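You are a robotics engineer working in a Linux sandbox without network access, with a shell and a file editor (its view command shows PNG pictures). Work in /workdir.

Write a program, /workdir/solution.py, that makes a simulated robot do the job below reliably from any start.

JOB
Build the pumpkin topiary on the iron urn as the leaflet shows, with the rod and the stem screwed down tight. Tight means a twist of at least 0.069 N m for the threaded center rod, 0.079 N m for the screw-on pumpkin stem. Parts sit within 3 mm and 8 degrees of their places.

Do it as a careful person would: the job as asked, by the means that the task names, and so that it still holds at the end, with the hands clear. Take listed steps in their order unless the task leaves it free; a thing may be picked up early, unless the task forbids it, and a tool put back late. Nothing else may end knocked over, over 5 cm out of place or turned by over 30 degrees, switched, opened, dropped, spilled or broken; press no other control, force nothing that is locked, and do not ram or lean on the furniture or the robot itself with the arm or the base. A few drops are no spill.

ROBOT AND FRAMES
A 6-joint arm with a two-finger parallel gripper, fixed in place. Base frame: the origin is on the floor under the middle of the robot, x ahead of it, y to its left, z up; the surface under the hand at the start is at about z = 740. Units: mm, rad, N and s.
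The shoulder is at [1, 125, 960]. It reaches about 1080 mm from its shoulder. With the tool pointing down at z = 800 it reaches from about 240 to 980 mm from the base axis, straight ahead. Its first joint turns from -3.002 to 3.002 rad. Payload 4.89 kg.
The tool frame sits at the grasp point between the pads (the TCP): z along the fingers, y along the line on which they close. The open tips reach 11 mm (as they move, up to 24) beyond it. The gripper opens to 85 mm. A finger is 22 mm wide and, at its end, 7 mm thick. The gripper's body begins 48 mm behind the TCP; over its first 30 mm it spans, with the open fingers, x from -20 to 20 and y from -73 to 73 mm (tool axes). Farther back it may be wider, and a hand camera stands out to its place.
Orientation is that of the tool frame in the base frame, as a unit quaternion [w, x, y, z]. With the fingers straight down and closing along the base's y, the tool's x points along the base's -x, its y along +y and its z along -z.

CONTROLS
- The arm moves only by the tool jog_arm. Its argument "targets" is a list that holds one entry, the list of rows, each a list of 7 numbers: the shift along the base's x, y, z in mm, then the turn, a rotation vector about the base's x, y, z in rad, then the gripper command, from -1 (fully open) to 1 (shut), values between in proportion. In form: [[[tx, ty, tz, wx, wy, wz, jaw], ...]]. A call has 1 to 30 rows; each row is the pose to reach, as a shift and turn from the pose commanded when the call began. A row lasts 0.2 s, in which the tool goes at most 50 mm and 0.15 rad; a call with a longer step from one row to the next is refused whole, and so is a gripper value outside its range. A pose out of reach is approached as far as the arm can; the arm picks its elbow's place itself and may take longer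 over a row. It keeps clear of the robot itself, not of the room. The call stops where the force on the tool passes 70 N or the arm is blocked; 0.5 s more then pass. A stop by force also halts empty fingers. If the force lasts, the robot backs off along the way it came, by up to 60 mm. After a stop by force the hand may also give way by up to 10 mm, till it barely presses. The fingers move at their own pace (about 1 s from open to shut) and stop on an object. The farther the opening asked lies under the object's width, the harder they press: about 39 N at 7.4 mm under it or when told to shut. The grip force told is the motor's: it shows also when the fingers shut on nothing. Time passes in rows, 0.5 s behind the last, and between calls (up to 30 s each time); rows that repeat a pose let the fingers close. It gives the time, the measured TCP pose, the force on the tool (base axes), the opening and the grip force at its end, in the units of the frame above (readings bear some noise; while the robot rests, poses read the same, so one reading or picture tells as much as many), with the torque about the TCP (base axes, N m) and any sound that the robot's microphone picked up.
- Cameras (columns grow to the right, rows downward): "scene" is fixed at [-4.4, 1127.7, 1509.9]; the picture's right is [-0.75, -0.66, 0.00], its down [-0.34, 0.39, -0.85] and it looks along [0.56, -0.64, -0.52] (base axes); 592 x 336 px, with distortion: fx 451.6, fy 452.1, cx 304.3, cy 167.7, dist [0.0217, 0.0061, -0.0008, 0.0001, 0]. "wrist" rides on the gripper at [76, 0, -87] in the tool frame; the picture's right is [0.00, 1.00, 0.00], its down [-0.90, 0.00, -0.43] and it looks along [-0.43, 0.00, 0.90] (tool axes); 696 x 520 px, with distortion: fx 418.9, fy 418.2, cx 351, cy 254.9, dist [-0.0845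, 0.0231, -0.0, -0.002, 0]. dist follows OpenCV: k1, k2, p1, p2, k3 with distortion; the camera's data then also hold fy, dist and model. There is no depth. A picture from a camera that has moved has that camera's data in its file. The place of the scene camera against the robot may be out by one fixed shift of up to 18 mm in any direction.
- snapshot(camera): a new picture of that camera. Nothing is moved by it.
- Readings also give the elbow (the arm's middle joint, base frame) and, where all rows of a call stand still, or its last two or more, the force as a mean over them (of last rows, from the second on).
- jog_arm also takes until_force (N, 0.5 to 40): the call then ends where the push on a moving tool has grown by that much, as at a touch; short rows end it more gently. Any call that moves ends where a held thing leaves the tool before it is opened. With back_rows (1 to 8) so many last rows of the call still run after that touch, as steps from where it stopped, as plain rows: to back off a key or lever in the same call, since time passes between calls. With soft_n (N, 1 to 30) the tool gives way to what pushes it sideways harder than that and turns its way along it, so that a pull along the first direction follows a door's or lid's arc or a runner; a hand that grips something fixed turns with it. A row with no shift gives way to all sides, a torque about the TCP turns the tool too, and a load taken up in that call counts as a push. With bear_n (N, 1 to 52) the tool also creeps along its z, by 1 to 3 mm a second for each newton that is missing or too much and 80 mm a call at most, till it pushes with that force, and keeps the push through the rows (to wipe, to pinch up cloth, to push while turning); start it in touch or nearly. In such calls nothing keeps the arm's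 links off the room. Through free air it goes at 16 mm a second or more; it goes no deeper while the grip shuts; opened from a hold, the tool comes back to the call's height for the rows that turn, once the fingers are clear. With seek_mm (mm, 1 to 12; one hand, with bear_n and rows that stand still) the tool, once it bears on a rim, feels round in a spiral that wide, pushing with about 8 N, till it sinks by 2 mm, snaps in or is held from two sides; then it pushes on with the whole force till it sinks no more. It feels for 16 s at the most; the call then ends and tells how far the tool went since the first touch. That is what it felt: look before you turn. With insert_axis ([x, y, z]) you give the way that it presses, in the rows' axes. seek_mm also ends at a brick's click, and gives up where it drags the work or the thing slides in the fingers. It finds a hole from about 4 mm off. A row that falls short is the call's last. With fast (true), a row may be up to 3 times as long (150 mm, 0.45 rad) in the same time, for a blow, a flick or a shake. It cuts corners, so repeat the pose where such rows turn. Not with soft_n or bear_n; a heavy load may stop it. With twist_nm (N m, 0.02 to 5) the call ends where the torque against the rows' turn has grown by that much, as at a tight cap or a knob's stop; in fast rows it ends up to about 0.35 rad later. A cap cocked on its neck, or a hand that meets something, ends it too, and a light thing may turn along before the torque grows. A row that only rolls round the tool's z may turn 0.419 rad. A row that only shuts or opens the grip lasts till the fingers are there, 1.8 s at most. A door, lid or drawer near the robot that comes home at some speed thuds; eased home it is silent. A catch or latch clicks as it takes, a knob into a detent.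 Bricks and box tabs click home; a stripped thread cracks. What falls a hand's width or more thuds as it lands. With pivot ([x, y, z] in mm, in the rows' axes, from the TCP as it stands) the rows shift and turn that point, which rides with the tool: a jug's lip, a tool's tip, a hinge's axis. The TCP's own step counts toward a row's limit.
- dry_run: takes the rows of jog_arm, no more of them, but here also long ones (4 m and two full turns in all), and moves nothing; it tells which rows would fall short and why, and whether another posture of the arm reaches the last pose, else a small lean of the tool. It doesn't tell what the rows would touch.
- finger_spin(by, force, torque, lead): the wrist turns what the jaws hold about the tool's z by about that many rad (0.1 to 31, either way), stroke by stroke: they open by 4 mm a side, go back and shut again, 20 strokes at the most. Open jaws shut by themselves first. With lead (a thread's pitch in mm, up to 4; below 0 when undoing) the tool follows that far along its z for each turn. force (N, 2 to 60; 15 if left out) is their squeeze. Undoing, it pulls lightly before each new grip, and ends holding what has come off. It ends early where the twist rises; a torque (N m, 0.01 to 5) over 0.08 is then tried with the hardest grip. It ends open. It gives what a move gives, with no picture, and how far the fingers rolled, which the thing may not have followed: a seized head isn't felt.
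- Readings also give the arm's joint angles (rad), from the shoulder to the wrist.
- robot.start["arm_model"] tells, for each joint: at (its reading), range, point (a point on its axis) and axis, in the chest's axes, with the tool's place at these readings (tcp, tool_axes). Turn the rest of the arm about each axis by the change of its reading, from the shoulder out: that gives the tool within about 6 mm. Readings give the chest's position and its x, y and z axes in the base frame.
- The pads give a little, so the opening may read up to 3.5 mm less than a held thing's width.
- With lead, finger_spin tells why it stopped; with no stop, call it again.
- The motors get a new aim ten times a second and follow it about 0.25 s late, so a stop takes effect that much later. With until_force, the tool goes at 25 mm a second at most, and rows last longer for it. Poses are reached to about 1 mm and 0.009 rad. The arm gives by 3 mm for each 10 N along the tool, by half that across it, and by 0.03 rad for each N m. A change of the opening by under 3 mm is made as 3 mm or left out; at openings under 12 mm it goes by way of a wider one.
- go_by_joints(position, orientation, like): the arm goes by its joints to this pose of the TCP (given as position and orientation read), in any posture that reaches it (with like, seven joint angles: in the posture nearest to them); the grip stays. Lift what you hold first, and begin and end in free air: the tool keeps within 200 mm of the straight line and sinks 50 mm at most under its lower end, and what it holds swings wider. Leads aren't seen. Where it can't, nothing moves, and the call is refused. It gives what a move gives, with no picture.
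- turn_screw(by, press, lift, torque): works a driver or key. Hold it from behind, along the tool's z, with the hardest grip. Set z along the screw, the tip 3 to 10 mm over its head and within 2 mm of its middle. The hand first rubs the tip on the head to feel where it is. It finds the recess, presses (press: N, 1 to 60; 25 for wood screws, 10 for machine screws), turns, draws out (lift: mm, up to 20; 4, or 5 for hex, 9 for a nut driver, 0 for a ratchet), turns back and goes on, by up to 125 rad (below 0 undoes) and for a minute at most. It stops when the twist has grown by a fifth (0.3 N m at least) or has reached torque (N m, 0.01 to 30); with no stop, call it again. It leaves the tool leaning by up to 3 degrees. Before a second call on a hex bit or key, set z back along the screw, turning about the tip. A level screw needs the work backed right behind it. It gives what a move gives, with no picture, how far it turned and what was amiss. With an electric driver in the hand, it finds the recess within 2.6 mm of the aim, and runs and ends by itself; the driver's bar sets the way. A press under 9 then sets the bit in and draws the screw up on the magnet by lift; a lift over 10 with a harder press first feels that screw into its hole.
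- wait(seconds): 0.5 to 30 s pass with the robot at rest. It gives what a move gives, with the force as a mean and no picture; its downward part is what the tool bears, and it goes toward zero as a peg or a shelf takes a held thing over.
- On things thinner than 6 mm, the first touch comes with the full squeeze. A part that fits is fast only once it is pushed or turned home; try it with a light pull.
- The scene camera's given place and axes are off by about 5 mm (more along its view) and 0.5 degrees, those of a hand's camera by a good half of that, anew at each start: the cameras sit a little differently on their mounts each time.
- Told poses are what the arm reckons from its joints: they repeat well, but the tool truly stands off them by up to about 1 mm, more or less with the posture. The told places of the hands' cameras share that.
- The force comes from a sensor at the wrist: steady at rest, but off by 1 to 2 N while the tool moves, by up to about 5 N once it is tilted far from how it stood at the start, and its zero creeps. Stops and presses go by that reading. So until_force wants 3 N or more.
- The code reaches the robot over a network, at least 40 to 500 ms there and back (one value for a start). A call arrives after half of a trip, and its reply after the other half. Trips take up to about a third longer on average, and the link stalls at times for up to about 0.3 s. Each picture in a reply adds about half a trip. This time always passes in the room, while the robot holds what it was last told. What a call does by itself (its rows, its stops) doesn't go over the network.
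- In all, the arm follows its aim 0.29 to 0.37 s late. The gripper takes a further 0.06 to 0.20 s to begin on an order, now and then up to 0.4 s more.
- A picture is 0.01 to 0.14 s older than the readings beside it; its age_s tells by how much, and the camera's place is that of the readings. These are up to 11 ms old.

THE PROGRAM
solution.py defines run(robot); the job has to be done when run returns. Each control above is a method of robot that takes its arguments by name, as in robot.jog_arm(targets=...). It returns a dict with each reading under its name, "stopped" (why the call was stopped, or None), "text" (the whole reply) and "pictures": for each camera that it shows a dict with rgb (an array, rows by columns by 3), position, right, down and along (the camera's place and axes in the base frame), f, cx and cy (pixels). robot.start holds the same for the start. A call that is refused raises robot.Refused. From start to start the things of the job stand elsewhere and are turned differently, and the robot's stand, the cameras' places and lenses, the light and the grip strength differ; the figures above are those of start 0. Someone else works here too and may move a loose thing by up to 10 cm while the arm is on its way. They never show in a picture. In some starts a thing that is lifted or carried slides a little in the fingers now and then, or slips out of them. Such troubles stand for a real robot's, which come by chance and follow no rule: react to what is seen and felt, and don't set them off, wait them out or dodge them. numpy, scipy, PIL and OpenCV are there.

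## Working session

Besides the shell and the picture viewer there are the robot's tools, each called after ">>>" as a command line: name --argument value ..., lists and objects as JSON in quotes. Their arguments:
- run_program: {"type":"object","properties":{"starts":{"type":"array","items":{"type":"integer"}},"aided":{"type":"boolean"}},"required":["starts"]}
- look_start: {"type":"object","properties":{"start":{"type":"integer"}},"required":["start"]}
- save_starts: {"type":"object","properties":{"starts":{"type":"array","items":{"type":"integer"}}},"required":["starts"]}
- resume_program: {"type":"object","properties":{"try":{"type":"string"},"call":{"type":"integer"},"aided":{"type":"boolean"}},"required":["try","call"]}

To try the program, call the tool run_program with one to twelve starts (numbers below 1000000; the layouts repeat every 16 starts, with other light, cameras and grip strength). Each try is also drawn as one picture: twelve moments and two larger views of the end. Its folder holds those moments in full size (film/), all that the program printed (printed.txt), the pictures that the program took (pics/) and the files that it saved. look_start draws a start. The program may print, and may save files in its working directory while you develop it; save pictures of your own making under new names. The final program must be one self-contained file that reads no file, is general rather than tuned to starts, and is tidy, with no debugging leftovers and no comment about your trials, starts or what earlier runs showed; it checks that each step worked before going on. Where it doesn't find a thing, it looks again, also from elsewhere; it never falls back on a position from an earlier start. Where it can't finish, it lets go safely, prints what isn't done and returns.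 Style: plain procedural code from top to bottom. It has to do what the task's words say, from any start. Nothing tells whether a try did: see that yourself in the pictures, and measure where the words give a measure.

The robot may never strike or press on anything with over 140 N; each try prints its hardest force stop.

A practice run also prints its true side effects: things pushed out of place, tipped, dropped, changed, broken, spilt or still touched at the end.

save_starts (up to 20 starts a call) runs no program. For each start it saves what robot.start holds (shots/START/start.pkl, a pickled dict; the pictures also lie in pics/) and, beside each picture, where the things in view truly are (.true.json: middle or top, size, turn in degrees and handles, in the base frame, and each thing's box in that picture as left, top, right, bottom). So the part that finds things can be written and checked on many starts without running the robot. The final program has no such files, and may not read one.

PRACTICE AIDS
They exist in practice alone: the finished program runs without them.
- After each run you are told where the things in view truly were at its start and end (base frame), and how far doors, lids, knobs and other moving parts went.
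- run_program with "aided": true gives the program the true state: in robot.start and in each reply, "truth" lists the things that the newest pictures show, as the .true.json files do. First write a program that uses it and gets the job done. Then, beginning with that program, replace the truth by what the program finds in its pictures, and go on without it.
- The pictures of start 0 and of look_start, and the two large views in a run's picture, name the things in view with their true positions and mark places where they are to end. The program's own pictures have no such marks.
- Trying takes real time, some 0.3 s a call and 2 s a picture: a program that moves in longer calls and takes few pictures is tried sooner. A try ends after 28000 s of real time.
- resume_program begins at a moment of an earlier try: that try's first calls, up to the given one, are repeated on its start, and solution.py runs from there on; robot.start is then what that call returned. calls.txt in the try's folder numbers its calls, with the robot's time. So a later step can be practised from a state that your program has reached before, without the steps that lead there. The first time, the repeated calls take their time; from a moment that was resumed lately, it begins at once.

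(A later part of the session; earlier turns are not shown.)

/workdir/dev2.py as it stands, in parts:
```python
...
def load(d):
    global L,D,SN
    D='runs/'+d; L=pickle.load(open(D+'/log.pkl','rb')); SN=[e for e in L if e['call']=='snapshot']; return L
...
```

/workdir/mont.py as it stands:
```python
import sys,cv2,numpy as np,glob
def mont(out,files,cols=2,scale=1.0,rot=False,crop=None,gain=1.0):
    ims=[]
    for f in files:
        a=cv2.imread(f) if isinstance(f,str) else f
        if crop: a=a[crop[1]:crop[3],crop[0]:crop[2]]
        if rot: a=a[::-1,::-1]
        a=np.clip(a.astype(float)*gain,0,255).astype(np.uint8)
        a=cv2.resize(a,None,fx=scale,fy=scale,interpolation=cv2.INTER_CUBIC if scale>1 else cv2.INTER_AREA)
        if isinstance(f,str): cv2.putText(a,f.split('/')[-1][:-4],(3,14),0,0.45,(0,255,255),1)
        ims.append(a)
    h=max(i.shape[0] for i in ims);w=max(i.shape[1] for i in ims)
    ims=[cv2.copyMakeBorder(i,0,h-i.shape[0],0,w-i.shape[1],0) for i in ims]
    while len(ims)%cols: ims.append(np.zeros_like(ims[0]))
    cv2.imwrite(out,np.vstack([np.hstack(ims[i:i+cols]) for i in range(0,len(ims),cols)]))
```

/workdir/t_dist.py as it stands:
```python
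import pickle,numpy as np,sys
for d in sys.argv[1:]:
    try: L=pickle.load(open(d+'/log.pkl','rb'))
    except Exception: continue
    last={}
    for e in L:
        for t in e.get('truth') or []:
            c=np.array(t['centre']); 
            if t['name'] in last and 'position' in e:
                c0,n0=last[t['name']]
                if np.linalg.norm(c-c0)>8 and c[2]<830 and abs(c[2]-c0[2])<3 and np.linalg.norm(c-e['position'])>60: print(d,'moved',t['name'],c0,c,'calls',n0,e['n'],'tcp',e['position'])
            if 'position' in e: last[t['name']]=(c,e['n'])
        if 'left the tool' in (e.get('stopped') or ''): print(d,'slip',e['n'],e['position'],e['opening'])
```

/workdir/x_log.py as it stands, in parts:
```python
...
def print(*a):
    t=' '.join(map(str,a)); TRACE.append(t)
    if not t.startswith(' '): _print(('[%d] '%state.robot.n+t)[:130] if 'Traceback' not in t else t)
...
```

>>> run_program --starts '[1,2,7,9,10,11,12,13,14,15]' --aided true

```text
start 1: the program ran to its end; ended at 798 s after 302 calls; force stops 0; side effects: none; picture: runs/021_start1/film.png
truly, at the start (base frame, mm): cast iron urn middle [624.0, 531.0, 780.0], turned 105.0 degrees; large orange stacking pumpkin middle [817.0, 699.0, 762.0], turned -25.0 degrees; green leaf collar middle [774.0, 480.0, 744.0], turned 58.0 degrees; medium white stacking pumpkin middle [809.0, 269.0, 759.0], turned -163.0 degrees; red leaf collar middle [565.0, 308.0, 744.0], turned -50.0 degrees; small blue stacking pumpkin middle [759.0, 578.0, 756.0], turned -75.0 degrees; threaded center rod middle [720.0, 287.0, 815.0], turned -71.0 degrees; screw-on pumpkin stem middle [648.0, 437.0, 750.0], turned -147.0 degrees
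truly, at the end (base frame, mm): cast iron urn middle [624.0, 530.0, 780.0], turned 104.0 degrees; large orange stacking pumpkin middle [624.0, 530.0, 834.0], turned 35.0 degrees; green leaf collar middle [624.0, 531.0, 860.0], turned 77.0 degrees; medium white stacking pumpkin middle [623.0, 530.0, 884.0], turned -143.0 degrees; red leaf collar middle [623.0, 531.0, 907.0], turned 10.0 degrees; small blue stacking pumpkin middle [623.0, 530.0, 928.0], turned -41.0 degrees; screw-on pumpkin stem middle [624.0, 530.0, 960.0], turned 137.0 degrees

start 2: the program ran to its end; ended at 692 s after 304 calls; force stops 0; side effects: none; picture: runs/021_start2/film.png
truly, at the start (base frame, mm): cast iron urn middle [719.0, -323.0, 780.0], turned 177.0 degrees; large orange stacking pumpkin middle [922.0, -162.0, 762.0], turned 139.0 degrees; green leaf collar middle [494.0, -523.0, 744.0], turned 52.0 degrees; medium white stacking pumpkin middle [668.0, -624.0, 759.0], turned 42.0 degrees; red leaf collar middle [575.0, -260.0, 744.0], turned -127.0 degrees; small blue stacking pumpkin middle [658.0, -185.0, 756.0], turned -99.0 degrees; threaded center rod middle [673.0, -466.0, 815.0], turned -136.0 degrees; screw-on pumpkin stem middle [509.0, -400.0, 750.0], turned 0.0 degrees
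truly, at the end (base frame, mm): cast iron urn middle [719.0, -323.0, 780.0], turned 177.0 degrees; large orange stacking pumpkin middle [719.0, -322.0, 834.0], turned 119.0 degrees; green leaf collar middle [719.0, -322.0, 860.0], turned 102.0 degrees; medium white stacking pumpkin middle [719.0, -322.0, 884.0], turned 23.0 degrees; red leaf collar middle [719.0, -322.0, 907.0], turned -102.0 degrees; small blue stacking pumpkin middle [719.0, -322.0, 928.0], turned -89.0 degrees; screw-on pumpkin stem middle [719.0, -323.0, 960.0], turned -148.0 degrees; rod holder middle [673.0, -466.0, 757.0], turned -136.0 degrees; topiary leaflet middle [975.0, -451.0, 873.0], turned -130.0 degrees

start 7: the program ran to its end; ended at 825 s after 390 calls; force stops 0; side effects: none; picture: runs/021_start7/film.png
truly, at the start (base frame, mm): cast iron urn middle [647.0, 196.0, 780.0], turned -159.0 degrees; large orange stacking pumpkin middle [811.0, 337.0, 762.0], turned -76.0 degrees; green leaf collar middle [640.0, 379.0, 744.0], turned 10.0 degrees; medium white stacking pumpkin middle [819.0, 573.0, 759.0], turned -123.0 degrees; red leaf collar middle [866.0, 433.0, 744.0], turned -138.0 degrees; small blue stacking pumpkin middle [710.0, 596.0, 756.0], turned 115.0 degrees; threaded center rod middle [803.0, 190.0, 815.0], turned -83.0 degrees; screw-on pumpkin stem middle [897.0, 349.0, 750.0], turned 22.0 degrees; rod holder middle [803.0, 190.0, 757.0], turned -83.0 degrees
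truly, at the end (base frame, mm): cast iron urn middle [646.0, 197.0, 780.0], turned -160.0 degrees; large orange stacking pumpkin middle [646.0, 197.0, 834.0], turned -133.0 degrees; green leaf collar middle [645.0, 196.0, 860.0], turned -45.0 degrees; medium white stacking pumpkin middle [646.0, 196.0, 884.0], turned 102.0 degrees; red leaf collar middle [647.0, 197.0, 907.0], turned -49.0 degrees; small blue stacking pumpkin middle [646.0, 197.0, 928.0], turned -176.0 degrees; screw-on pumpkin stem middle [646.0, 197.0, 960.0], turned 13.0 degrees; rod holder middle [803.0, 190.0, 757.0], turned -83.0 degrees
[27] setback: the center rod did not come up
[158] setback: the green collar did not go down the rod onto its seat
[224] setback: the red collar did not go down the rod onto its seat

start 9: the program ran to its end; ended at 841 s after 415 calls; force stops 0; side effects: none; picture: runs/021_start9/film.png
truly, at the start (base frame, mm): cast iron urn middle [755.0, 549.0, 780.0], turned 85.0 degrees; large orange stacking pumpkin middle [866.0, 630.0, 762.0], turned 122.0 degrees; green leaf collar middle [734.0, 342.0, 744.0], turned -99.0 degrees; medium white stacking pumpkin middle [906.0, 399.0, 759.0], turned -149.0 degrees; red leaf collar middle [615.0, 614.0, 744.0], turned -62.0 degrees; small blue stacking pumpkin middle [561.0, 469.0, 756.0], turned 22.0 degrees; threaded center rod middle [869.0, 283.0, 815.0], turned -65.0 degrees; screw-on pumpkin stem middle [618.0, 348.0, 750.0], turned -154.0 degrees
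truly, at the end (base frame, mm): cast iron urn middle [754.0, 548.0, 780.0], turned 83.0 degrees; large orange stacking pumpkin middle [754.0, 548.0, 834.0], turned 136.0 degrees; green leaf collar middle [754.0, 548.0, 860.0], turned -117.0 degrees; medium white stacking pumpkin middle [753.0, 549.0, 884.0], turned -139.0 degrees; red leaf collar middle [752.0, 548.0, 907.0], turned -50.0 degrees; small blue stacking pumpkin middle [753.0, 548.0, 928.0], turned 71.0 degrees; screw-on pumpkin stem middle [753.0, 548.0, 960.0], turned 131.0 degrees
[54] setback: the center rod did not take the thread
[56] setback: no room to put the center rod down

start 10: the program ran to its end; ended at 394 s after 149 calls; force stops 0; side effects: none; picture: runs/021_start10/film.png
truly, at the start (base frame, mm): cast iron urn middle [717.0, 517.0, 780.0], turned -103.0 degrees; large orange stacking pumpkin middle [744.0, 649.0, 762.0], turned 81.0 degrees; green leaf collar middle [524.0, 296.0, 744.0], turned -51.0 degrees; medium white stacking pumpkin middle [713.0, 71.0, 759.0], turned -20.0 degrees; red leaf collar middle [582.0, 409.0, 744.0], turned 109.0 degrees; small blue stacking pumpkin middle [818.0, 359.0, 756.0], turned 42.0 degrees; threaded center rod middle [701.0, 247.0, 815.0], turned -122.0 degrees; screw-on pumpkin stem middle [495.0, 197.0, 750.0], turned 108.0 degrees; rod holder middle [701.0, 247.0, 757.0], turned -122.0 degrees
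truly, at the end (base frame, mm): cast iron urn middle [717.0, 517.0, 780.0], turned -104.0 degrees; large orange stacking pumpkin middle [706.0, 586.0, 766.0], turned -137.0 degrees; green leaf collar middle [524.0, 296.0, 744.0], turned -51.0 degrees; medium white stacking pumpkin middle [713.0, 71.0, 759.0], turned -20.0 degrees; red leaf collar middle [582.0, 409.0, 744.0], turned 109.0 degrees; small blue stacking pumpkin middle [818.0, 359.0, 756.0], turned 42.0 degrees; threaded center rod middle [717.0, 517.0, 882.0], turned -121.0 degrees; screw-on pumpkin stem middle [495.0, 197.0, 750.0], turned 108.0 degrees
[119] setback: the orange pumpkin did not come up
[127] setback: the orange pumpkin is out of reach
[130] setback: the orange pumpkin is out of reach
[133] setback: the orange pumpkin is out of reach
[136] setback: the orange pumpkin is out of reach
[139] setback: the orange pumpkin is out of reach
[142] setback: the orange pumpkin is out of reach
[145] setback: the orange pumpkin is out of reach
[148] not done: orange pumpkin, green collar, white pumpkin, red collar, blue pumpkin, stem

start 11: the program ran to its end; ended at 791 s after 345 calls; force stops 0; side effects: none; picture: runs/021_start11/film.png
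truly, at the start (base frame, mm): cast iron urn middle [728.0, 362.0, 780.0], turned -124.0 degrees; large orange stacking pumpkin middle [627.0, 582.0, 762.0], turned -127.0 degrees; green leaf collar middle [701.0, -80.0, 744.0], turned -138.0 degrees; medium white stacking pumpkin middle [688.0, 209.0, 759.0], turned 29.0 degrees; red leaf collar middle [676.0, 490.0, 744.0], turned 6.0 degrees; small blue stacking pumpkin middle [845.0, 432.0, 756.0], turned -120.0 degrees; threaded center rod middle [803.0, 156.0, 815.0], turned -123.0 degrees; screw-on pumpkin stem middle [868.0, 264.0, 750.0], turned 146.0 degrees
truly, at the end (base frame, mm): cast iron urn middle [728.0, 362.0, 780.0], turned -124.0 degrees; large orange stacking pumpkin middle [728.0, 362.0, 834.0], turned -148.0 degrees; green leaf collar middle [728.0, 361.0, 860.0], turned -86.0 degrees; medium white stacking pumpkin middle [728.0, 362.0, 884.0], turned 106.0 degrees; red leaf collar middle [728.0, 363.0, 907.0], turned -6.0 degrees; small blue stacking pumpkin middle [729.0, 362.0, 928.0], turned -98.0 degrees; screw-on pumpkin stem middle [728.0, 362.0, 960.0], turned 118.0 degrees; rod holder middle [807.0, 153.0, 757.0], turned -122.0 degrees
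[148] setback: the white pumpkin did not come up
[236] setback: stopped on the way (stopped in row 13: the held thing left the tool; the commanded pose is now the measured one)

start 12: the program ran to its end; ended at 721 s after 306 calls; force stops 0; side effects: none; picture: runs/021_start12/film.png
truly, at the start (base frame, mm): cast iron urn middle [404.0, -724.0, 780.0], turned -73.0 degrees; large orange stacking pumpkin middle [697.0, -721.0, 762.0], turned 175.0 degrees; green leaf collar middle [294.0, -498.0, 744.0], turned 95.0 degrees; medium white stacking pumpkin middle [86.0, -828.0, 759.0], turned -103.0 degrees; red leaf collar middle [502.0, -601.0, 744.0], turned -44.0 degrees; small blue stacking pumpkin middle [531.0, -813.0, 756.0], turned 150.0 degrees; threaded center rod middle [214.0, -758.0, 815.0], turned -151.0 degrees; screw-on pumpkin stem middle [387.0, -606.0, 750.0], turned 165.0 degrees; rod holder middle [214.0, -758.0, 757.0], turned -151.0 degrees
truly, at the end (base frame, mm): cast iron urn middle [404.0, -724.0, 780.0], turned -74.0 degrees; large orange stacking pumpkin middle [404.0, -723.0, 834.0], turned 150.0 degrees; green leaf collar middle [405.0, -723.0, 860.0], turned 146.0 degrees; medium white stacking pumpkin middle [404.0, -724.0, 884.0], turned -83.0 degrees; red leaf collar middle [404.0, -724.0, 907.0], turned -40.0 degrees; small blue stacking pumpkin middle [404.0, -724.0, 928.0], turned 119.0 degrees; screw-on pumpkin stem middle [404.0, -723.0, 960.0], turned 174.0 degrees; rod holder middle [214.0, -758.0, 757.0], turned -151.0 degrees; topiary leaflet middle [527.0, -1003.0, 873.0], turned -175.0 degrees

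start 13: the program ran to its end; ended at 760 s after 320 calls; force stops 0; side effects: none; picture: runs/021_start13/film.png
truly, at the start (base frame, mm): cast iron urn middle [680.0, 434.0, 780.0], turned 90.0 degrees; large orange stacking pumpkin middle [653.0, 560.0, 762.0], turned -147.0 degrees; green leaf collar middle [576.0, 311.0, 744.0], turned -55.0 degrees; medium white stacking pumpkin middle [774.0, 367.0, 759.0], turned -109.0 degrees; red leaf collar middle [839.0, 597.0, 744.0], turned -9.0 degrees; small blue stacking pumpkin middle [779.0, 481.0, 756.0], turned 149.0 degrees; threaded center rod middle [752.0, 234.0, 815.0], turned -121.0 degrees; screw-on pumpkin stem middle [697.0, 108.0, 750.0], turned 85.0 degrees
truly, at the end (base frame, mm): cast iron urn middle [680.0, 434.0, 780.0], turned 90.0 degrees; large orange stacking pumpkin middle [680.0, 434.0, 834.0], turned -156.0 degrees; green leaf collar middle [679.0, 434.0, 860.0], turned -9.0 degrees; medium white stacking pumpkin middle [679.0, 434.0, 884.0], turned -108.0 degrees; red leaf collar middle [680.0, 434.0, 907.0], turned -77.0 degrees; small blue stacking pumpkin middle [680.0, 434.0, 928.0], turned 159.0 degrees; screw-on pumpkin stem middle [680.0, 434.0, 960.0], turned 165.0 degrees; rod holder middle [752.0, 234.0, 757.0], turned -121.0 degrees; topiary leaflet middle [997.0, 455.0, 873.0], turned -92.0 degrees
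[174] setback: the red collar is not between the pads

start 14: the program ran to its end; ended at 660 s after 311 calls; force stops 0; side effects: none; picture: runs/021_start14/film.png
truly, at the start (base frame, mm): cast iron urn middle [660.0, 498.0, 780.0], turned 26.0 degrees; large orange stacking pumpkin middle [634.0, 627.0, 762.0], turned -145.0 degrees; green leaf collar middle [583.0, 271.0, 744.0], turned 88.0 degrees; medium white stacking pumpkin middle [663.0, 381.0, 759.0], turned 46.0 degrees; red leaf collar middle [787.0, 576.0, 744.0], turned 80.0 degrees; small blue stacking pumpkin middle [681.0, 306.0, 756.0], turned -172.0 degrees; threaded center rod middle [786.0, 274.0, 815.0], turned -123.0 degrees; screw-on pumpkin stem middle [579.0, 360.0, 750.0], turned -124.0 degrees
truly, at the end (base frame, mm): cast iron urn middle [657.0, 498.0, 780.0], turned 23.0 degrees; large orange stacking pumpkin middle [657.0, 499.0, 834.0], turned -158.0 degrees; green leaf collar middle [657.0, 499.0, 860.0], turned 141.0 degrees; medium white stacking pumpkin middle [657.0, 498.0, 884.0], turned 35.0 degrees; red leaf collar middle [658.0, 498.0, 907.0], turned 109.0 degrees; small blue stacking pumpkin middle [657.0, 499.0, 928.0], turned -138.0 degrees; screw-on pumpkin stem middle [658.0, 498.0, 960.0], turned 148.0 degrees

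start 15: the program ran to its end; ended at 790 s after 325 calls; force stops 0; side effects: none; picture: runs/021_start15/film.png
truly, at the start (base frame, mm): cast iron urn middle [760.0, 383.0, 780.0], turned 101.0 degrees; large orange stacking pumpkin middle [670.0, 661.0, 762.0], turned 110.0 degrees; green leaf collar middle [786.0, 131.0, 744.0], turned 143.0 degrees; medium white stacking pumpkin middle [650.0, 288.0, 759.0], turned -19.0 degrees; red leaf collar middle [548.0, 459.0, 744.0], turned 128.0 degrees; small blue stacking pumpkin middle [735.0, 524.0, 756.0], turned 100.0 degrees; threaded center rod middle [761.0, 250.0, 815.0], turned -121.0 degrees; screw-on pumpkin stem middle [653.0, 214.0, 750.0], turned -93.0 degrees; rod holder middle [761.0, 250.0, 757.0], turned -121.0 degrees
truly, at the end (base frame, mm): cast iron urn middle [760.0, 382.0, 780.0], turned 98.0 degrees; large orange stacking pumpkin middle [760.0, 382.0, 834.0], turned 85.0 degrees; green leaf collar middle [761.0, 382.0, 860.0], turned 148.0 degrees; medium white stacking pumpkin middle [760.0, 382.0, 884.0], turned 14.0 degrees; red leaf collar middle [760.0, 383.0, 907.0], turned 133.0 degrees; small blue stacking pumpkin middle [761.0, 382.0, 928.0], turned 82.0 degrees; screw-on pumpkin stem middle [760.0, 382.0, 960.0], turned -94.0 degrees; topiary leaflet middle [981.0, 386.0, 873.0], turned -88.0 degrees; rod holder middle [761.0, 250.0, 757.0], turned -121.0 degrees
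```

```bash
cd /workdir; python3 t_dist.py runs/021_start*; f(){ grep -v -E "foot over|carry_over \(|raised" runs/$1/trace.txt | sed -n "$2" | cut -c1-190; echo; }; f 021_start7 '3,14p;28,62p'; f 021_start9 '1,40p'
```

```text
runs/021_start10 slip 119 [739.8, 651.3, 825.7] 18.9
runs/021_start11 moved medium white stacking pumpkin [688. 209. 759.] [754. 183. 760.] calls 147 148 tcp [685.2, 205.1, 825.0]
runs/021_start11 slip 148 [685.2, 205.1, 825.0] 34.0
runs/021_start11 moved medium white stacking pumpkin [753. 183. 759.] [734. 233. 759.] calls 163 164 tcp [748.7, 186.7, 825.2]
runs/021_start11 slip 236 [679.2, 264.4, 875.8] 0.0
runs/021_start13 moved red leaf collar [839. 597. 744.] [829. 650. 744.] calls 172 173 tcp [838.8, 591.5, 765.0]
runs/021_start7 slip 27 [803.0, 190.4, 919.9] 0.0
  [20] t30 calibrate (([  -2.46,  -30.69, -104.94,   -0.53,   -0.05,    0.63]), ([647.21, 196.63, 740.  ]), 'err [0.21 0.63 0.  ] tilt 0')
      [27] t43 stopped in row 4: the held thing left the tool [803.0, 190.4, 919.9] F [0.3, 0.0, -0.3] T 0.0
setback: the center rod did not come up
  [33] t52 search (['rod'], ([802.6, 190.3, 740. ]))
  [40] t63 take ('rod', True, 'h-70 t0', 11.9, (([  0.06,  -0.  , 115.3 ]), ([ 0.,  0., -1.])))
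  [42] t65 find_urn ((1.0), ([646.82, 196.93, 740.  ]), 'err [-0.18  0.93  0.  ] tilt 0')
  [42] t65 check_hold ((0.7), ([-0.52, -0.02,  0.52]), ([ 0.01, -0.  , -1.  ]), 'err [-0.67  0.78 -0.42] tilt 0')
  [44] t66 check_hold ((0.5), ([-0.57, -0.06,  1.06]), ([ 0.,  0., -1.]), 'err [ 0.01  0.33 -1.06] tilt 0')
      [47] t73 stopped in row 9: TOUCH [647.3, 196.8, 933.2] F [-0.1, -0.1, 0.2] T 0.02
      [48] t74 stopped in row 4: TOUCH [647.4, 196.9, 933.2] F [-0.4, 0.0, -0.5] T 0.01
  [52] t80 choose_stroke [350.   0. 330.]
  [55] t86 find_urn ((0.5), ([646.63, 196.77, 740.  ]), 'err [-0.37  0.77  0.  ] tilt 0')
  [147] t326 find_urn ((0.9), ([646.72, 197.18, 740.  ]), 'err [0.72 0.18 0.  ] tilt 0')
  [147] t326 check_hold ((1.3), ([-0.68,  0.01,  1.06]), ([ 0.66, -0.  , -0.75]), 'err [ 0.28  0.18 -1.67] tilt 11')
  [149] t328 check_hold ((0.1), ([-0.58, -0.01,  0.96]), ([ 0.66,  0.  , -0.75]), 'err [ 0.13 -0.43 -1.41] tilt 0')
      [152] t336 stopped in row 9: TOUCH [649.0, 199.8, 925.8] F [0.0, -0.4, -1.0] T 0.01
      [153] t337 stopped in row 4: TOUCH [649.1, 199.8, 918.5] F [0.3, -0.6, -0.4] T -0.04
      [154] t339 stopped in row 4: TOUCH [649.0, 200.0, 908.2] F [-0.6, -0.9, -0.5] T 0.01
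      [155] t340 stopped in row 4: TOUCH [649.0, 200.1, 900.6] F [-1.8, -2.2, -1.8] T -0.02
      [156] t342 stopped in row 4: TOUCH [648.8, 199.8, 892.8] F [-0.4, -0.8, -0.5] T 0.04
setback: the green collar did not go down the rod onto its seat
      [163] t360 stopped in row 13: TOUCH [716.4, 313.7, 764.3] F [0.3, -0.5, 0.8] T 0.01
  [165] t363 put_down h-105 t41
  [172] t373 take ('green', True, 'h-105 t41', 56.8, (([-12.12,   0.  ,  20.06]), ([ 0.65,  0.  , -0.76])))
  [174] t375 find_urn ((0.7), ([646.56, 197.52, 740.  ]), 'err [0.56 0.52 0.  ] tilt 0')
  [174] t375 check_hold ((1.5), ([-0.46, -0.02,  1.43]), ([ 0.65,  0.  , -0.76]), 'err [-0.87 -0.13 -0.98] tilt 11')
  [176] t377 check_hold ((0.3), ([-0.32, -0.07,  1.22]), ([ 0.65,  0.  , -0.76]), 'err [-0.63  0.2  -1.34] tilt 0')
      [179] t384 stopped in row 5: TOUCH [650.4, 199.6, 942.0] F [-0.6, -0.1, -0.9] T 0.06
      [180] t387 stopped in row 8: TOUCH [650.2, 199.7, 913.0] F [-0.9, -0.1, -0.3] T 0.03
      [182] t390 stopped in row 4: TOUCH [650.3, 199.7, 885.7] F [-0.2, -0.3, -0.1] T 0.04
  [185] t393 find_urn ((1.3), ([646.4 , 196.87, 740.  ]), 'err [ 0.4  -0.13  0.  ] tilt 0')
  [185] t393 mount ('green', (37.89279835279152), '==========')
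  [193] t408 take ('white', True, 'h-15 t35', 49.5, (([-10.93,   0.  ,  24.1 ]), ([ 0.58,  0.  , -0.82])))
  [195] t411 find_urn ((0.9), ([646.53, 197.28, 740.  ]), 'err [0.53 0.28 0.  ] tilt 0')
  [195] t411 check_hold ((0.7), ([-0.37,  0.13,  0.62]), ([ 0.57, -0.  , -0.82]), 'err [-0.37 -0.05 -1.02] tilt 5')
  [197] t414 check_hold ((0.1), ([-0.36,  0.13,  0.55]), ([ 0.57,  0.  , -0.82]), 'err [-0.57 -0.19 -0.89] tilt 0')
      [199] t419 stopped in row 14: TOUCH [650.8, 199.8, 963.8] F [-0.3, -0.2, -0.8] T 0.02
      [202] t425 stopped in row 4: TOUCH [650.8, 199.3, 898.6] F [-0.4, -0.1, -1.0] T 0.06
  [205] t428 find_urn ((1.1), ([646.41, 196.77, 740.  ]), 'err [ 0.41 -0.23  0.  ] tilt 0')
  [205] t428 mount ('white', (37.89279835279152), '==========')
  [213] t443 take ('red', True, 'h95 t41', 51.2, (([-13.05,  -0.  ,  21.65]), ([ 0.66, -0.  , -0.75])))
  [215] t446 find_urn ((1.1), ([646.95, 196.67, 740.  ]), 'err [ 0.95 -0.33  0.  ] tilt 0')
  [215] t446 check_hold ((0.7), ([ 0.22, -0.1 ,  0.66]), ([ 0.66,  0.  , -0.75]), 'err [-0.4   0.58 -0.71] tilt 11')
  [217] t448 check_hold ((0.2), ([ 0.07, -0.18,  0.8 ]), ([ 0.66,  0.  , -0.75]), 'err [-1.2   0.1  -0.66] tilt 0')
      [219] t453 stopped in row 13: TOUCH [651.8, 196.9, 965.4] F [-0.1, -0.2, -0.1] T 0.04
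      [220] t454 stopped in row 3: TOUCH [652.0, 197.0, 965.6] F [0.1, -0.3, 0.3] T 0.03
      [221] t455 stopped in row 3: TOUCH [650.6, 196.7, 963.6] F [-2.4, -0.6, 0.7] T 0.11

  [6] t9 search (['urn', 'holder', 'rod', 'stem', 'orange', 'green', 'white', 'red', 'blue'], ([730.56, 422.52, 740.  ]))
  [6] t9 survey {'urn': [753.0, 550.0, 740.0], 'holder': [866.0, 286.0, 740.0], 'rod': [866.0, 286.0, 745.0], 'green': [732.0, 345.0, 740.0], 'white': [903.0, 403.0, 740.0], 'red': [613.0, 6
  [20] t30 calibrate (([   1.34,  -31.72, -112.23,   -0.14,    0.22,    0.07]), ([754.72, 549.37, 740.  ]), 'err [-0.28  0.37  0.  ] tilt 0')
  [27] t42 take ('rod', True, 'h-105 t10', 12.1, (([-17.99,  -0.  , 114.31]), ([ 0.17,  0.  , -0.99])))
  [29] t46 find_urn ((0.8), ([754.4 , 549.59, 740.  ]), 'err [-0.6   0.59  0.  ] tilt 0')
  [29] t46 check_hold ((0.2), ([ 0.12, -0.02,  0.1 ]), ([ 0.18,  0.  , -0.98]), 'err [-0.06  0.71  0.75] tilt 2')
  [31] t48 check_hold ((0.6), ([-0.23,  0.04,  0.55]), ([ 0.18,  0.  , -0.98]), 'err [-0.59  0.06 -0.67] tilt 0')
      [34] t54 stopped in row 8: TOUCH [752.1, 549.1, 933.9] F [1.3, -1.7, -1.3] T -0.02
      [37] t60 stopped in row 9: TOUCH [754.5, 549.8, 935.8] F [-0.2, 0.2, 0.0] T -0.02
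      [40] t66 stopped in row 9: TOUCH [753.0, 552.2, 935.9] F [0.1, 0.9, 0.5] T -0.02
      [43] t72 stopped in row 9: TOUCH [750.1, 552.1, 935.8] F [-0.1, 0.5, -0.2] T -0.02
      [46] t78 stopped in row 10: TOUCH [748.6, 549.3, 935.8] F [0.2, 0.5, -0.2] T -0.04
      [49] t84 stopped in row 8: TOUCH [750.8, 547.3, 935.8] F [0.0, -0.4, 0.1] T 0.0
      [52] t90 stopped in row 9: TOUCH [753.4, 546.7, 935.9] F [0.1, 0.5, -0.2] T -0.04
setback: the center rod did not take the thread
setback: no room to put the center rod down
  [58] t98 find_urn ((0.3), ([754.23, 549.55, 740.  ]), 'err [-0.77  0.55  0.  ] tilt 0')
  [58] t98 check_hold ((0.8), ([-0.53,  0.06, -0.2 ]), ([ 0.19,  0.  , -0.98]), 'err [-0.39  0.2   0.21] tilt 1')
  [60] t100 check_hold ((0.6), ([-0.75,  0.03,  0.4 ]), ([ 0.19,  0.  , -0.98]), 'err [-0.69  0.31 -0.76] tilt 1')
      [63] t106 stopped in row 9: TOUCH [752.0, 548.9, 934.0] F [0.3, -0.5, 0.0] T -0.03
      [64] t108 stopped in row 6: TOUCH [751.9, 549.2, 934.1] F [-0.7, 0.2, -0.2] T -0.03
  [68] t114 choose_stroke [300.  -6. 190.]
  [70] t117 find_urn ((0.4), ([754.42, 549.6 , 740.  ]), 'err [-0.58  0.6   0.  ] tilt 0')
      [140] t318 stopped in row 4: the torque grew by the amount asked [753.2, 550.2, 928.0] F [-2.9, 0.3, 0.0] T -0.09
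  [150] t328 creep ((37.67), 0.03, (0.12000000000000001))
  [152] t331 mount ('rod', (37.98632268664919), '==========')
  [161] t350 take ('orange', True, 'h70 t35', 57.2, (([-13.18,   0.  ,  24.96]), ([ 0.58,  0.  , -0.82])))
      [165] t363 stopped in row 13: TOUCH [672.9, 442.8, 768.3] F [1.8, 1.3, 0.6] T 0.23
  [167] t366 put_down h150 t35
  [174] t376 take ('orange', True, 'h150 t57', 57.2, (([-18.56,   0.  ,  19.34]), ([ 0.84,  0.  , -0.54])))
  [176] t379 find_urn ((2.3), ([753.87, 548.57, 740.  ]), 'err [-0.13  0.57  0.  ] tilt 0')
  [176] t379 check_hold ((0.6), ([-0.15,  0.31,  0.54]), ([ 0.83, -0.  , -0.55]), 'err [ 0.04  0.58 -0.98] tilt 27')
  [178] t381 check_hold ((0.3), ([-0.09,  0.42,  0.82]), ([ 0.83, -0.  , -0.56]), 'err [-0.27  0.74 -0.88] tilt 0')
      [183] t396 stopped in row 10: TOUCH [753.5, 542.3, 838.4] F [1.9, 1.9, 0.0] T 0.2
  [186] t399 find_urn ((0.6), ([753.73, 548.83, 740.  ]), 'err [-0.27  0.83  0.  ] tilt 0')
  [186] t399 mount ('orange', (37.98632268664919), '==========')
  [193] t410 take ('green', True, 'h95 t41', 57.2, (([-12.67,  -0.  ,  20.51]), ([ 0.65,  0.  , -0.76])))
  [195] t412 find_urn ((1.5), ([753.38, 548.15, 740.  ]), 'err [-0.62  0.15  0.  ] tilt 0')
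  [195] t412 check_hold ((1.4), ([-0.4 ,  0.14,  1.32]), ([ 0.65, -0.  , -0.76]), 'err [-0.37 -0.03 -0.53] tilt 13')
  [197] t414 check_hold ((0.0), ([-0.45,  0.13,  1.32]), ([ 0.65, -0.  , -0.76]), 'err [-0.3   0.77 -0.46] tilt 2')
```

```bash
cd /workdir && f(){ grep -v -E "foot over|carry_over \(|raised" runs/$1/trace.txt | sed -n "$2" | cut -c1-170; echo; }; f 021_start7 '63,80p'; f 021_start10 '18,30p';  grep -v -E "foot over|carry_over \(|raised|find_urn|check_hold" runs/021_start11/trace.txt | sed -n '14,50p' | cut -c1-170; cat > t_calls.py <<'E'
import pickle,sys
d,a,b=sys.argv[1],int(sys.argv[2]),int(sys.argv[3]); keys=sys.argv[4:]
L=pickle.load(open('runs/%s/log.pkl'%d,'rb'))
for e in L[a-1:b]:
    tr=[(t['centre'],t['tilt'],t['yaw']) for k in keys for t in e.get('truth') or [] if k in t['name']]
    print(e['n'],e['call'][:4],e.get('t'),e.get('position'),e.get('contact_force'),e.get('opening'),e['opts'].get('until_force',''),'STOP' if e.get('stopped') else '',tr)
E
python3 t_calls.py 021_start9 33 37 threaded cast; python3 t_calls.py 021_start9 62 66 threaded cast; python3 t_calls.py 021_start10 117 126 orange;  python3 t_calls.py 021_start7 218 224 'red leaf' cast
```

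```text
      [222] t457 stopped in row 3: TOUCH [650.5, 197.0, 963.5] F [-2.1, -1.1, 0.7] T 0.1
      [223] t458 stopped in row 3: TOUCH [650.5, 197.0, 963.4] F [-2.5, -0.7, 1.1] T 0.1
setback: the red collar did not go down the rod onto its seat
      [229] t473 stopped in row 13: TOUCH [719.9, 86.6, 765.1] F [-0.1, 0.1, 0.6] T 0.05
  [231] t476 put_down h-165 t41
  [238] t486 take ('red', True, 'h-165 t41', 50.8, (([-12.99,  -0.  ,  21.87]), ([ 0.66,  0.  , -0.75])))
  [240] t488 find_urn ((0.6), ([647.21, 196.83, 740.  ]), 'err [ 1.21 -0.17  0.  ] tilt 0')
  [240] t488 check_hold ((1.0), ([-0.47, -0.22,  0.91]), ([ 0.66,  0.  , -0.75]), 'err [-0.17 -0.13 -1.58] tilt 17')
  [242] t489 check_hold ((0.2), ([-0.33, -0.19,  0.77]), ([ 0.66,  0.  , -0.75]), 'err [-0.71 -0.43 -0.3 ] tilt 0')
      [246] t499 stopped in row 8: TOUCH [651.6, 197.5, 929.4] F [0.0, 0.0, -0.5] T 0.07
  [249] t502 find_urn ((1.4), ([646.57, 196.51, 740.  ]), 'err [ 0.57 -0.49  0.  ] tilt 0')
  [249] t502 mount ('red', (37.89279835279152), '==========')
  [256] t515 take ('blue', True, 'h125 t41', 41.6, (([-12.37,  -0.  ,  23.14]), ([ 0.65,  0.  , -0.76])))
  [258] t518 find_urn ((1.0), ([646.86, 196.92, 740.  ]), 'err [ 0.86 -0.08  0.  ] tilt 0')
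  [258] t518 check_hold ((0.9), ([-0.49,  0.02,  0.77]), ([ 0.64, -0.  , -0.76]), 'err [-0.42  0.08 -0.8 ] tilt 17')
  [260] t520 check_hold ((0.4), ([-0.25,  0.02,  1.04]), ([ 0.64, -0.  , -0.77]), 'err [-0.66  0.25 -1.11] tilt 1')
      [262] t525 stopped in row 14: TOUCH [651.4, 198.4, 963.6] F [-0.4, 0.0, -0.6] T 0.04
      [265] t530 stopped in row 10: TOUCH [651.5, 198.8, 937.9] F [0.1, -0.2, -0.5] T 0.04

  [127] t350 search (['orange'], ([719.  , 592.11, 740.  ]))
setback: the orange pumpkin is out of reach
setback: the orange pumpkin is out of reach
setback: the orange pumpkin is out of reach
setback: the orange pumpkin is out of reach
setback: the orange pumpkin is out of reach
setback: the orange pumpkin is out of reach
setback: the orange pumpkin is out of reach
not done: orange pumpkin, green collar, white pumpkin, red collar, blue pumpkin, stem

  [130] t318 take ('green', True, 'h5 t41', 57.2, (([-12.78,  -0.  ,  21.38]), ([ 0.66,  0.  , -0.75])))
      [138] t336 stopped in row 10: TOUCH [726.3, 358.9, 883.6] F [0.0, 1.8, 1.0] T -0.12
  [141] t339 mount ('green', (37.84944045657538), '==========')
      [148] t352 stopped in row 4: the held thing left the tool [685.2, 205.1, 825.0] F [-0.2, 0.7, 1.1] T -0.12
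setback: the white pumpkin did not come up
  [162] t376 search (['white'], ([ 948.04, -329.83,  740.  ]))
  [167] t383 search (['white'], ([753.7 , 183.97, 740.  ]))
  [167] t383 take ('white', False, 'h-30 t41', 71.6, None)
  [175] t402 take ('white', True, 'h120 t35', 50.0, (([-10.36,   0.  ,  24.  ]), ([ 0.57, -0.  , -0.82])))
      [181] t411 stopped in row 14: TOUCH [730.3, 357.3, 963.8] F [0.3, 1.3, 0.4] T 0.07
      [184] t419 stopped in row 11: TOUCH [729.9, 357.6, 891.0] F [0.6, 1.9, 0.3] T 0.08
  [187] t423 mount ('white', (37.84944045657538), '==========')
  [195] t441 take ('red', True, 'h-65 t41', 51.6, (([-12.83,   0.  ,  22.76]), ([ 0.65, -0.  , -0.76])))
      [203] t456 stopped in row 10: TOUCH [727.3, 367.2, 928.7] F [0.5, -1.9, -0.2] T 0.06
  [206] t459 mount ('red', (37.84944045657538), '==========')
  [214] t476 take ('blue', True, 'h115 t41', 41.6, (([-12.26,   0.  ,  23.45]), ([ 0.66,  0.  , -0.75])))
      [224] t492 stopped in row 9: TOUCH [731.7, 359.1, 938.5] F [0.6, 1.1, -0.7] T 0.12
  [227] t495 mount ('blue', (37.84944045657538), '==========')
  [235] t510 take ('stem', True, 'h-156 t-42', 16.8, (([-15.25,  -0.  ,  33.82]), ([ 0.83, -0.  , -0.56])))
      [236] t514 stopped in row 13: the held thing left the tool [679.2, 264.4, 875.8] F [-0.5, -0.4, -0.1] T 0.03
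setback: stopped on the way (stopped in row 13: the held thing left the tool; the commanded pose is now the measured one)
  [242] t522 search (['stem'], ([652.72, 193.51, 740.  ]))
  [249] t535 take ('stem', True, 'h-134 t0', 17.6, (([26.01,  0.  , 13.86]), ([-0.99, -0.  ,  0.13])))
      [252] t543 stopped in row 12: TOUCH [678.4, 225.0, 765.8] F [0.0, -0.2, -0.7] T 0.02
  [254] t546 put_down h-150 t0
  [262] t563 take ('stem', True, 'h30 t-42', 17.2, (([-14.82,  -0.  ,  34.2 ]), ([ 0.82, -0.  , -0.57])))
      [269] t577 stopped in row 11: TOUCH [738.4, 344.4, 980.3] F [1.0, 1.7, -0.2] T 0.19
      [270] t578 stopped in row 5: TOUCH [738.5, 344.2, 980.7] F [1.4, 0.8, -0.5] T 0.17
  [274] t585 choose_stroke [  5.   0. 330.]
      [330] t773 stopped in row 14: the torque grew by the amount asked [727.6, 361.8, 982.2] F [-0.5, 0.7, -1.6] T -0.09
  [342] t786 creep ((38.05), 0.0, (0.12666666666666668))
  [344] t789 mount ('stem', (38.44926906362893), '==========')
33 jog_ 51.4 [751.6, 549.8, 939.8] [-0.2, 0.6, -0.5] 12.1 5  [([755.0, 549.0, 895.0], 0, 46.0), ([755.0, 549.0, 780.0], 0, 85.0)]
34 jog_ 53.5 [752.1, 549.1, 933.9] [1.3, -1.7, -1.3] 12.1 4 STOP [([755.0, 549.0, 888.0], 0, 45.0), ([755.0, 549.0, 780.0], 0, 85.0)]
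35 jog_ 56.0 [752.1, 549.8, 938.9] [-0.5, 0.5, -1.1] 12.1 4  [([755.0, 549.0, 893.0], 0, 45.0), ([755.0, 549.0, 780.0], 0, 85.0)]
36 jog_ 57.2 [754.5, 549.7, 940.1] [0.1, 0.5, -0.6] 12.1 5  [([757.0, 549.0, 894.0], 1, 45.0), ([755.0, 549.0, 780.0], 0, 85.0)]
37 jog_ 59.6 [754.5, 549.8, 935.8] [-0.2, 0.2, 0.0] 12.1 4 STOP [([757.0, 549.0, 890.0], 0, 45.0), ([755.0, 549.0, 780.0], 0, 85.0)]
62 jog_ 103.6 [751.4, 549.9, 939.8] [-0.2, 0.1, -0.8] 12.1 5  [([755.0, 550.0, 895.0], 0, 45.0), ([755.0, 549.0, 780.0], 0, 85.0)]
63 jog_ 106.0 [752.0, 548.9, 934.0] [0.3, -0.5, 0.0] 12.1 4 STOP [([755.0, 549.0, 888.0], 0, 43.0), ([755.0, 549.0, 780.0], 0, 85.0)]
64 jog_ 107.8 [751.9, 549.2, 934.1] [-0.7, 0.2, -0.2] 12.1 4 STOP [([755.0, 549.0, 888.0], 0, 42.0), ([755.0, 549.0, 780.0], 0, 85.0)]
65 jog_ 110.1 [752.8, 551.3, 933.9] [-0.4, -1.0, -0.1] 12.1   [([755.0, 549.0, 888.0], 0, -10.0), ([755.0, 549.0, 780.0], 0, 85.0)]
66 jog_ 111.7 [752.5, 551.6, 934.0] [-0.7, 0.4, -0.1] 30.4   [([755.0, 549.0, 888.0], 0, -10.0), ([755.0, 549.0, 780.0], 0, 85.0)]
117 jog_ 331.7 [739.7, 651.7, 765.4] [1.2, 0.4, 0.9] 80.0 6  [([744.0, 649.0, 762.0], 0, 81.0)]
118 jog_ 334.3 [739.6, 651.7, 765.7] [1.2, 0.8, 0.2] 57.2   [([744.0, 650.0, 762.0], 0, 82.0)]
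119 jog_ 336.6 [739.8, 651.3, 825.7] [1.0, 0.5, 1.0] 18.9  STOP [([705.0, 587.0, 767.0], 159, -137.0)]
120 wait 339.1 [739.6, 651.4, 825.3] [0.6, 0.4, 0.7] 0.0   [([706.0, 586.0, 766.0], 160, -137.0)]
121 jog_ 341.0 [739.6, 651.4, 825.3] [0.8, 0.7, 0.8] 16.0   [([706.0, 586.0, 766.0], 160, -137.0)]
122 jog_ 342.9 [739.6, 651.6, 885.7] [1.0, 0.7, 0.4] 16.0   [([706.0, 586.0, 766.0], 160, -137.0)]
123 jog_ 345.9 [660.4, 563.8, 1040.8] [-0.8, 0.2, -0.6] 16.0   [([706.0, 586.0, 766.0], 160, -137.0)]
124 snap None None None None   [([706.0, 586.0, 766.0], 160, -137.0)]
125 snap None None None None   [([706.0, 586.0, 766.0], 160, -137.0)]
126 jog_ 349.9 [668.2, 599.6, 1083.0] [0.3, 0.2, -0.4] 16.0   [([706.0, 586.0, 766.0], 160, -137.0)]
218 jog_ 449.9 [652.3, 197.1, 990.6] [0.0, 0.2, 0.1] 50.8 6  [([650.0, 197.0, 970.0], 1, -51.0), ([646.0, 197.0, 780.0], 0, -160.0)]
219 jog_ 453.1 [651.8, 196.9, 965.4] [-0.1, -0.2, -0.1] 50.8 5 STOP [([649.0, 197.0, 945.0], 1, -51.0), ([646.0, 197.0, 780.0], 0, -160.0)]
220 jog_ 454.2 [652.0, 197.0, 965.6] [0.1, -0.3, 0.3] 50.8 5 STOP [([650.0, 197.0, 945.0], 2, -51.0), ([646.0, 197.0, 780.0], 0, -160.0)]
221 jog_ 455.4 [650.6, 196.7, 963.6] [-2.4, -0.6, 0.7] 50.8 5 STOP [([648.0, 197.0, 943.0], 2, -51.0), ([646.0, 197.0, 780.0], 0, -160.0)]
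222 jog_ 456.6 [650.5, 197.0, 963.5] [-2.1, -1.1, 0.7] 50.8 5 STOP [([648.0, 197.0, 943.0], 2, -51.0), ([646.0, 197.0, 780.0], 0, -160.0)]
223 jog_ 457.8 [650.5, 197.0, 963.4] [-2.5, -0.7, 1.1] 50.8 5 STOP [([648.0, 197.0, 943.0], 2, -51.0), ([646.0, 197.0, 780.0], 0, -160.0)]
224 jog_ 460.7 [652.6, 197.0, 1010.3] [0.0, 0.0, -0.9] 50.8 8  [([650.0, 197.0, 990.0], 2, -51.0), ([646.0, 197.0, 780.0], 0, -160.0)]
```

```bash
cd /workdir && python3 - <<'E'
from mont import mont; import glob
a=sorted(glob.glob('runs/021_start10/pics/*.png'))[-3:]; print(a)
b=[f for f in sorted(glob.glob('runs/021_start11/pics/*.png'))]; print([x.split('/')[-1][:-4] for x in b])
mont('v/a.png',a+[sorted(glob.glob('runs/021_start10/film/*.png'))[-1]],2)
E
```

```text
['runs/021_start10/pics/159_wrist.png', 'runs/021_start10/pics/160_scene.png', 'runs/021_start10/pics/162_wrist.png']
['000_scene', '000_wrist', '001_scene', '003_wrist', '006_wrist', '008_wrist', '011_wrist', '015_wrist', '017_wrist', '021_wrist', '023_wrist', '026_wrist', '030_wrist', '037_wrist', '040_wrist', '056_wrist', '138_wrist', '145_wrist', '147_wrist', '156_wrist', '159_wrist', '166_wrist', '168_wrist', '176_wrist', '179_wrist', '189_wrist', '190_scene', '194_wrist', '196_wrist', '198_wrist', '202_wrist', '204_wrist', '208_wrist', '215_wrist', '217_wrist', '225_wrist', '230_wrist', '236_wrist', '238_wrist', '246_wrist', '250_wrist', '257_wrist', '259_wrist', '261_wrist', '268_wrist', '273_wrist', '282_scene', '284_wrist', '287_wrist', '301_wrist', '307_wrist', '309_wrist', '322_wrist']
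```

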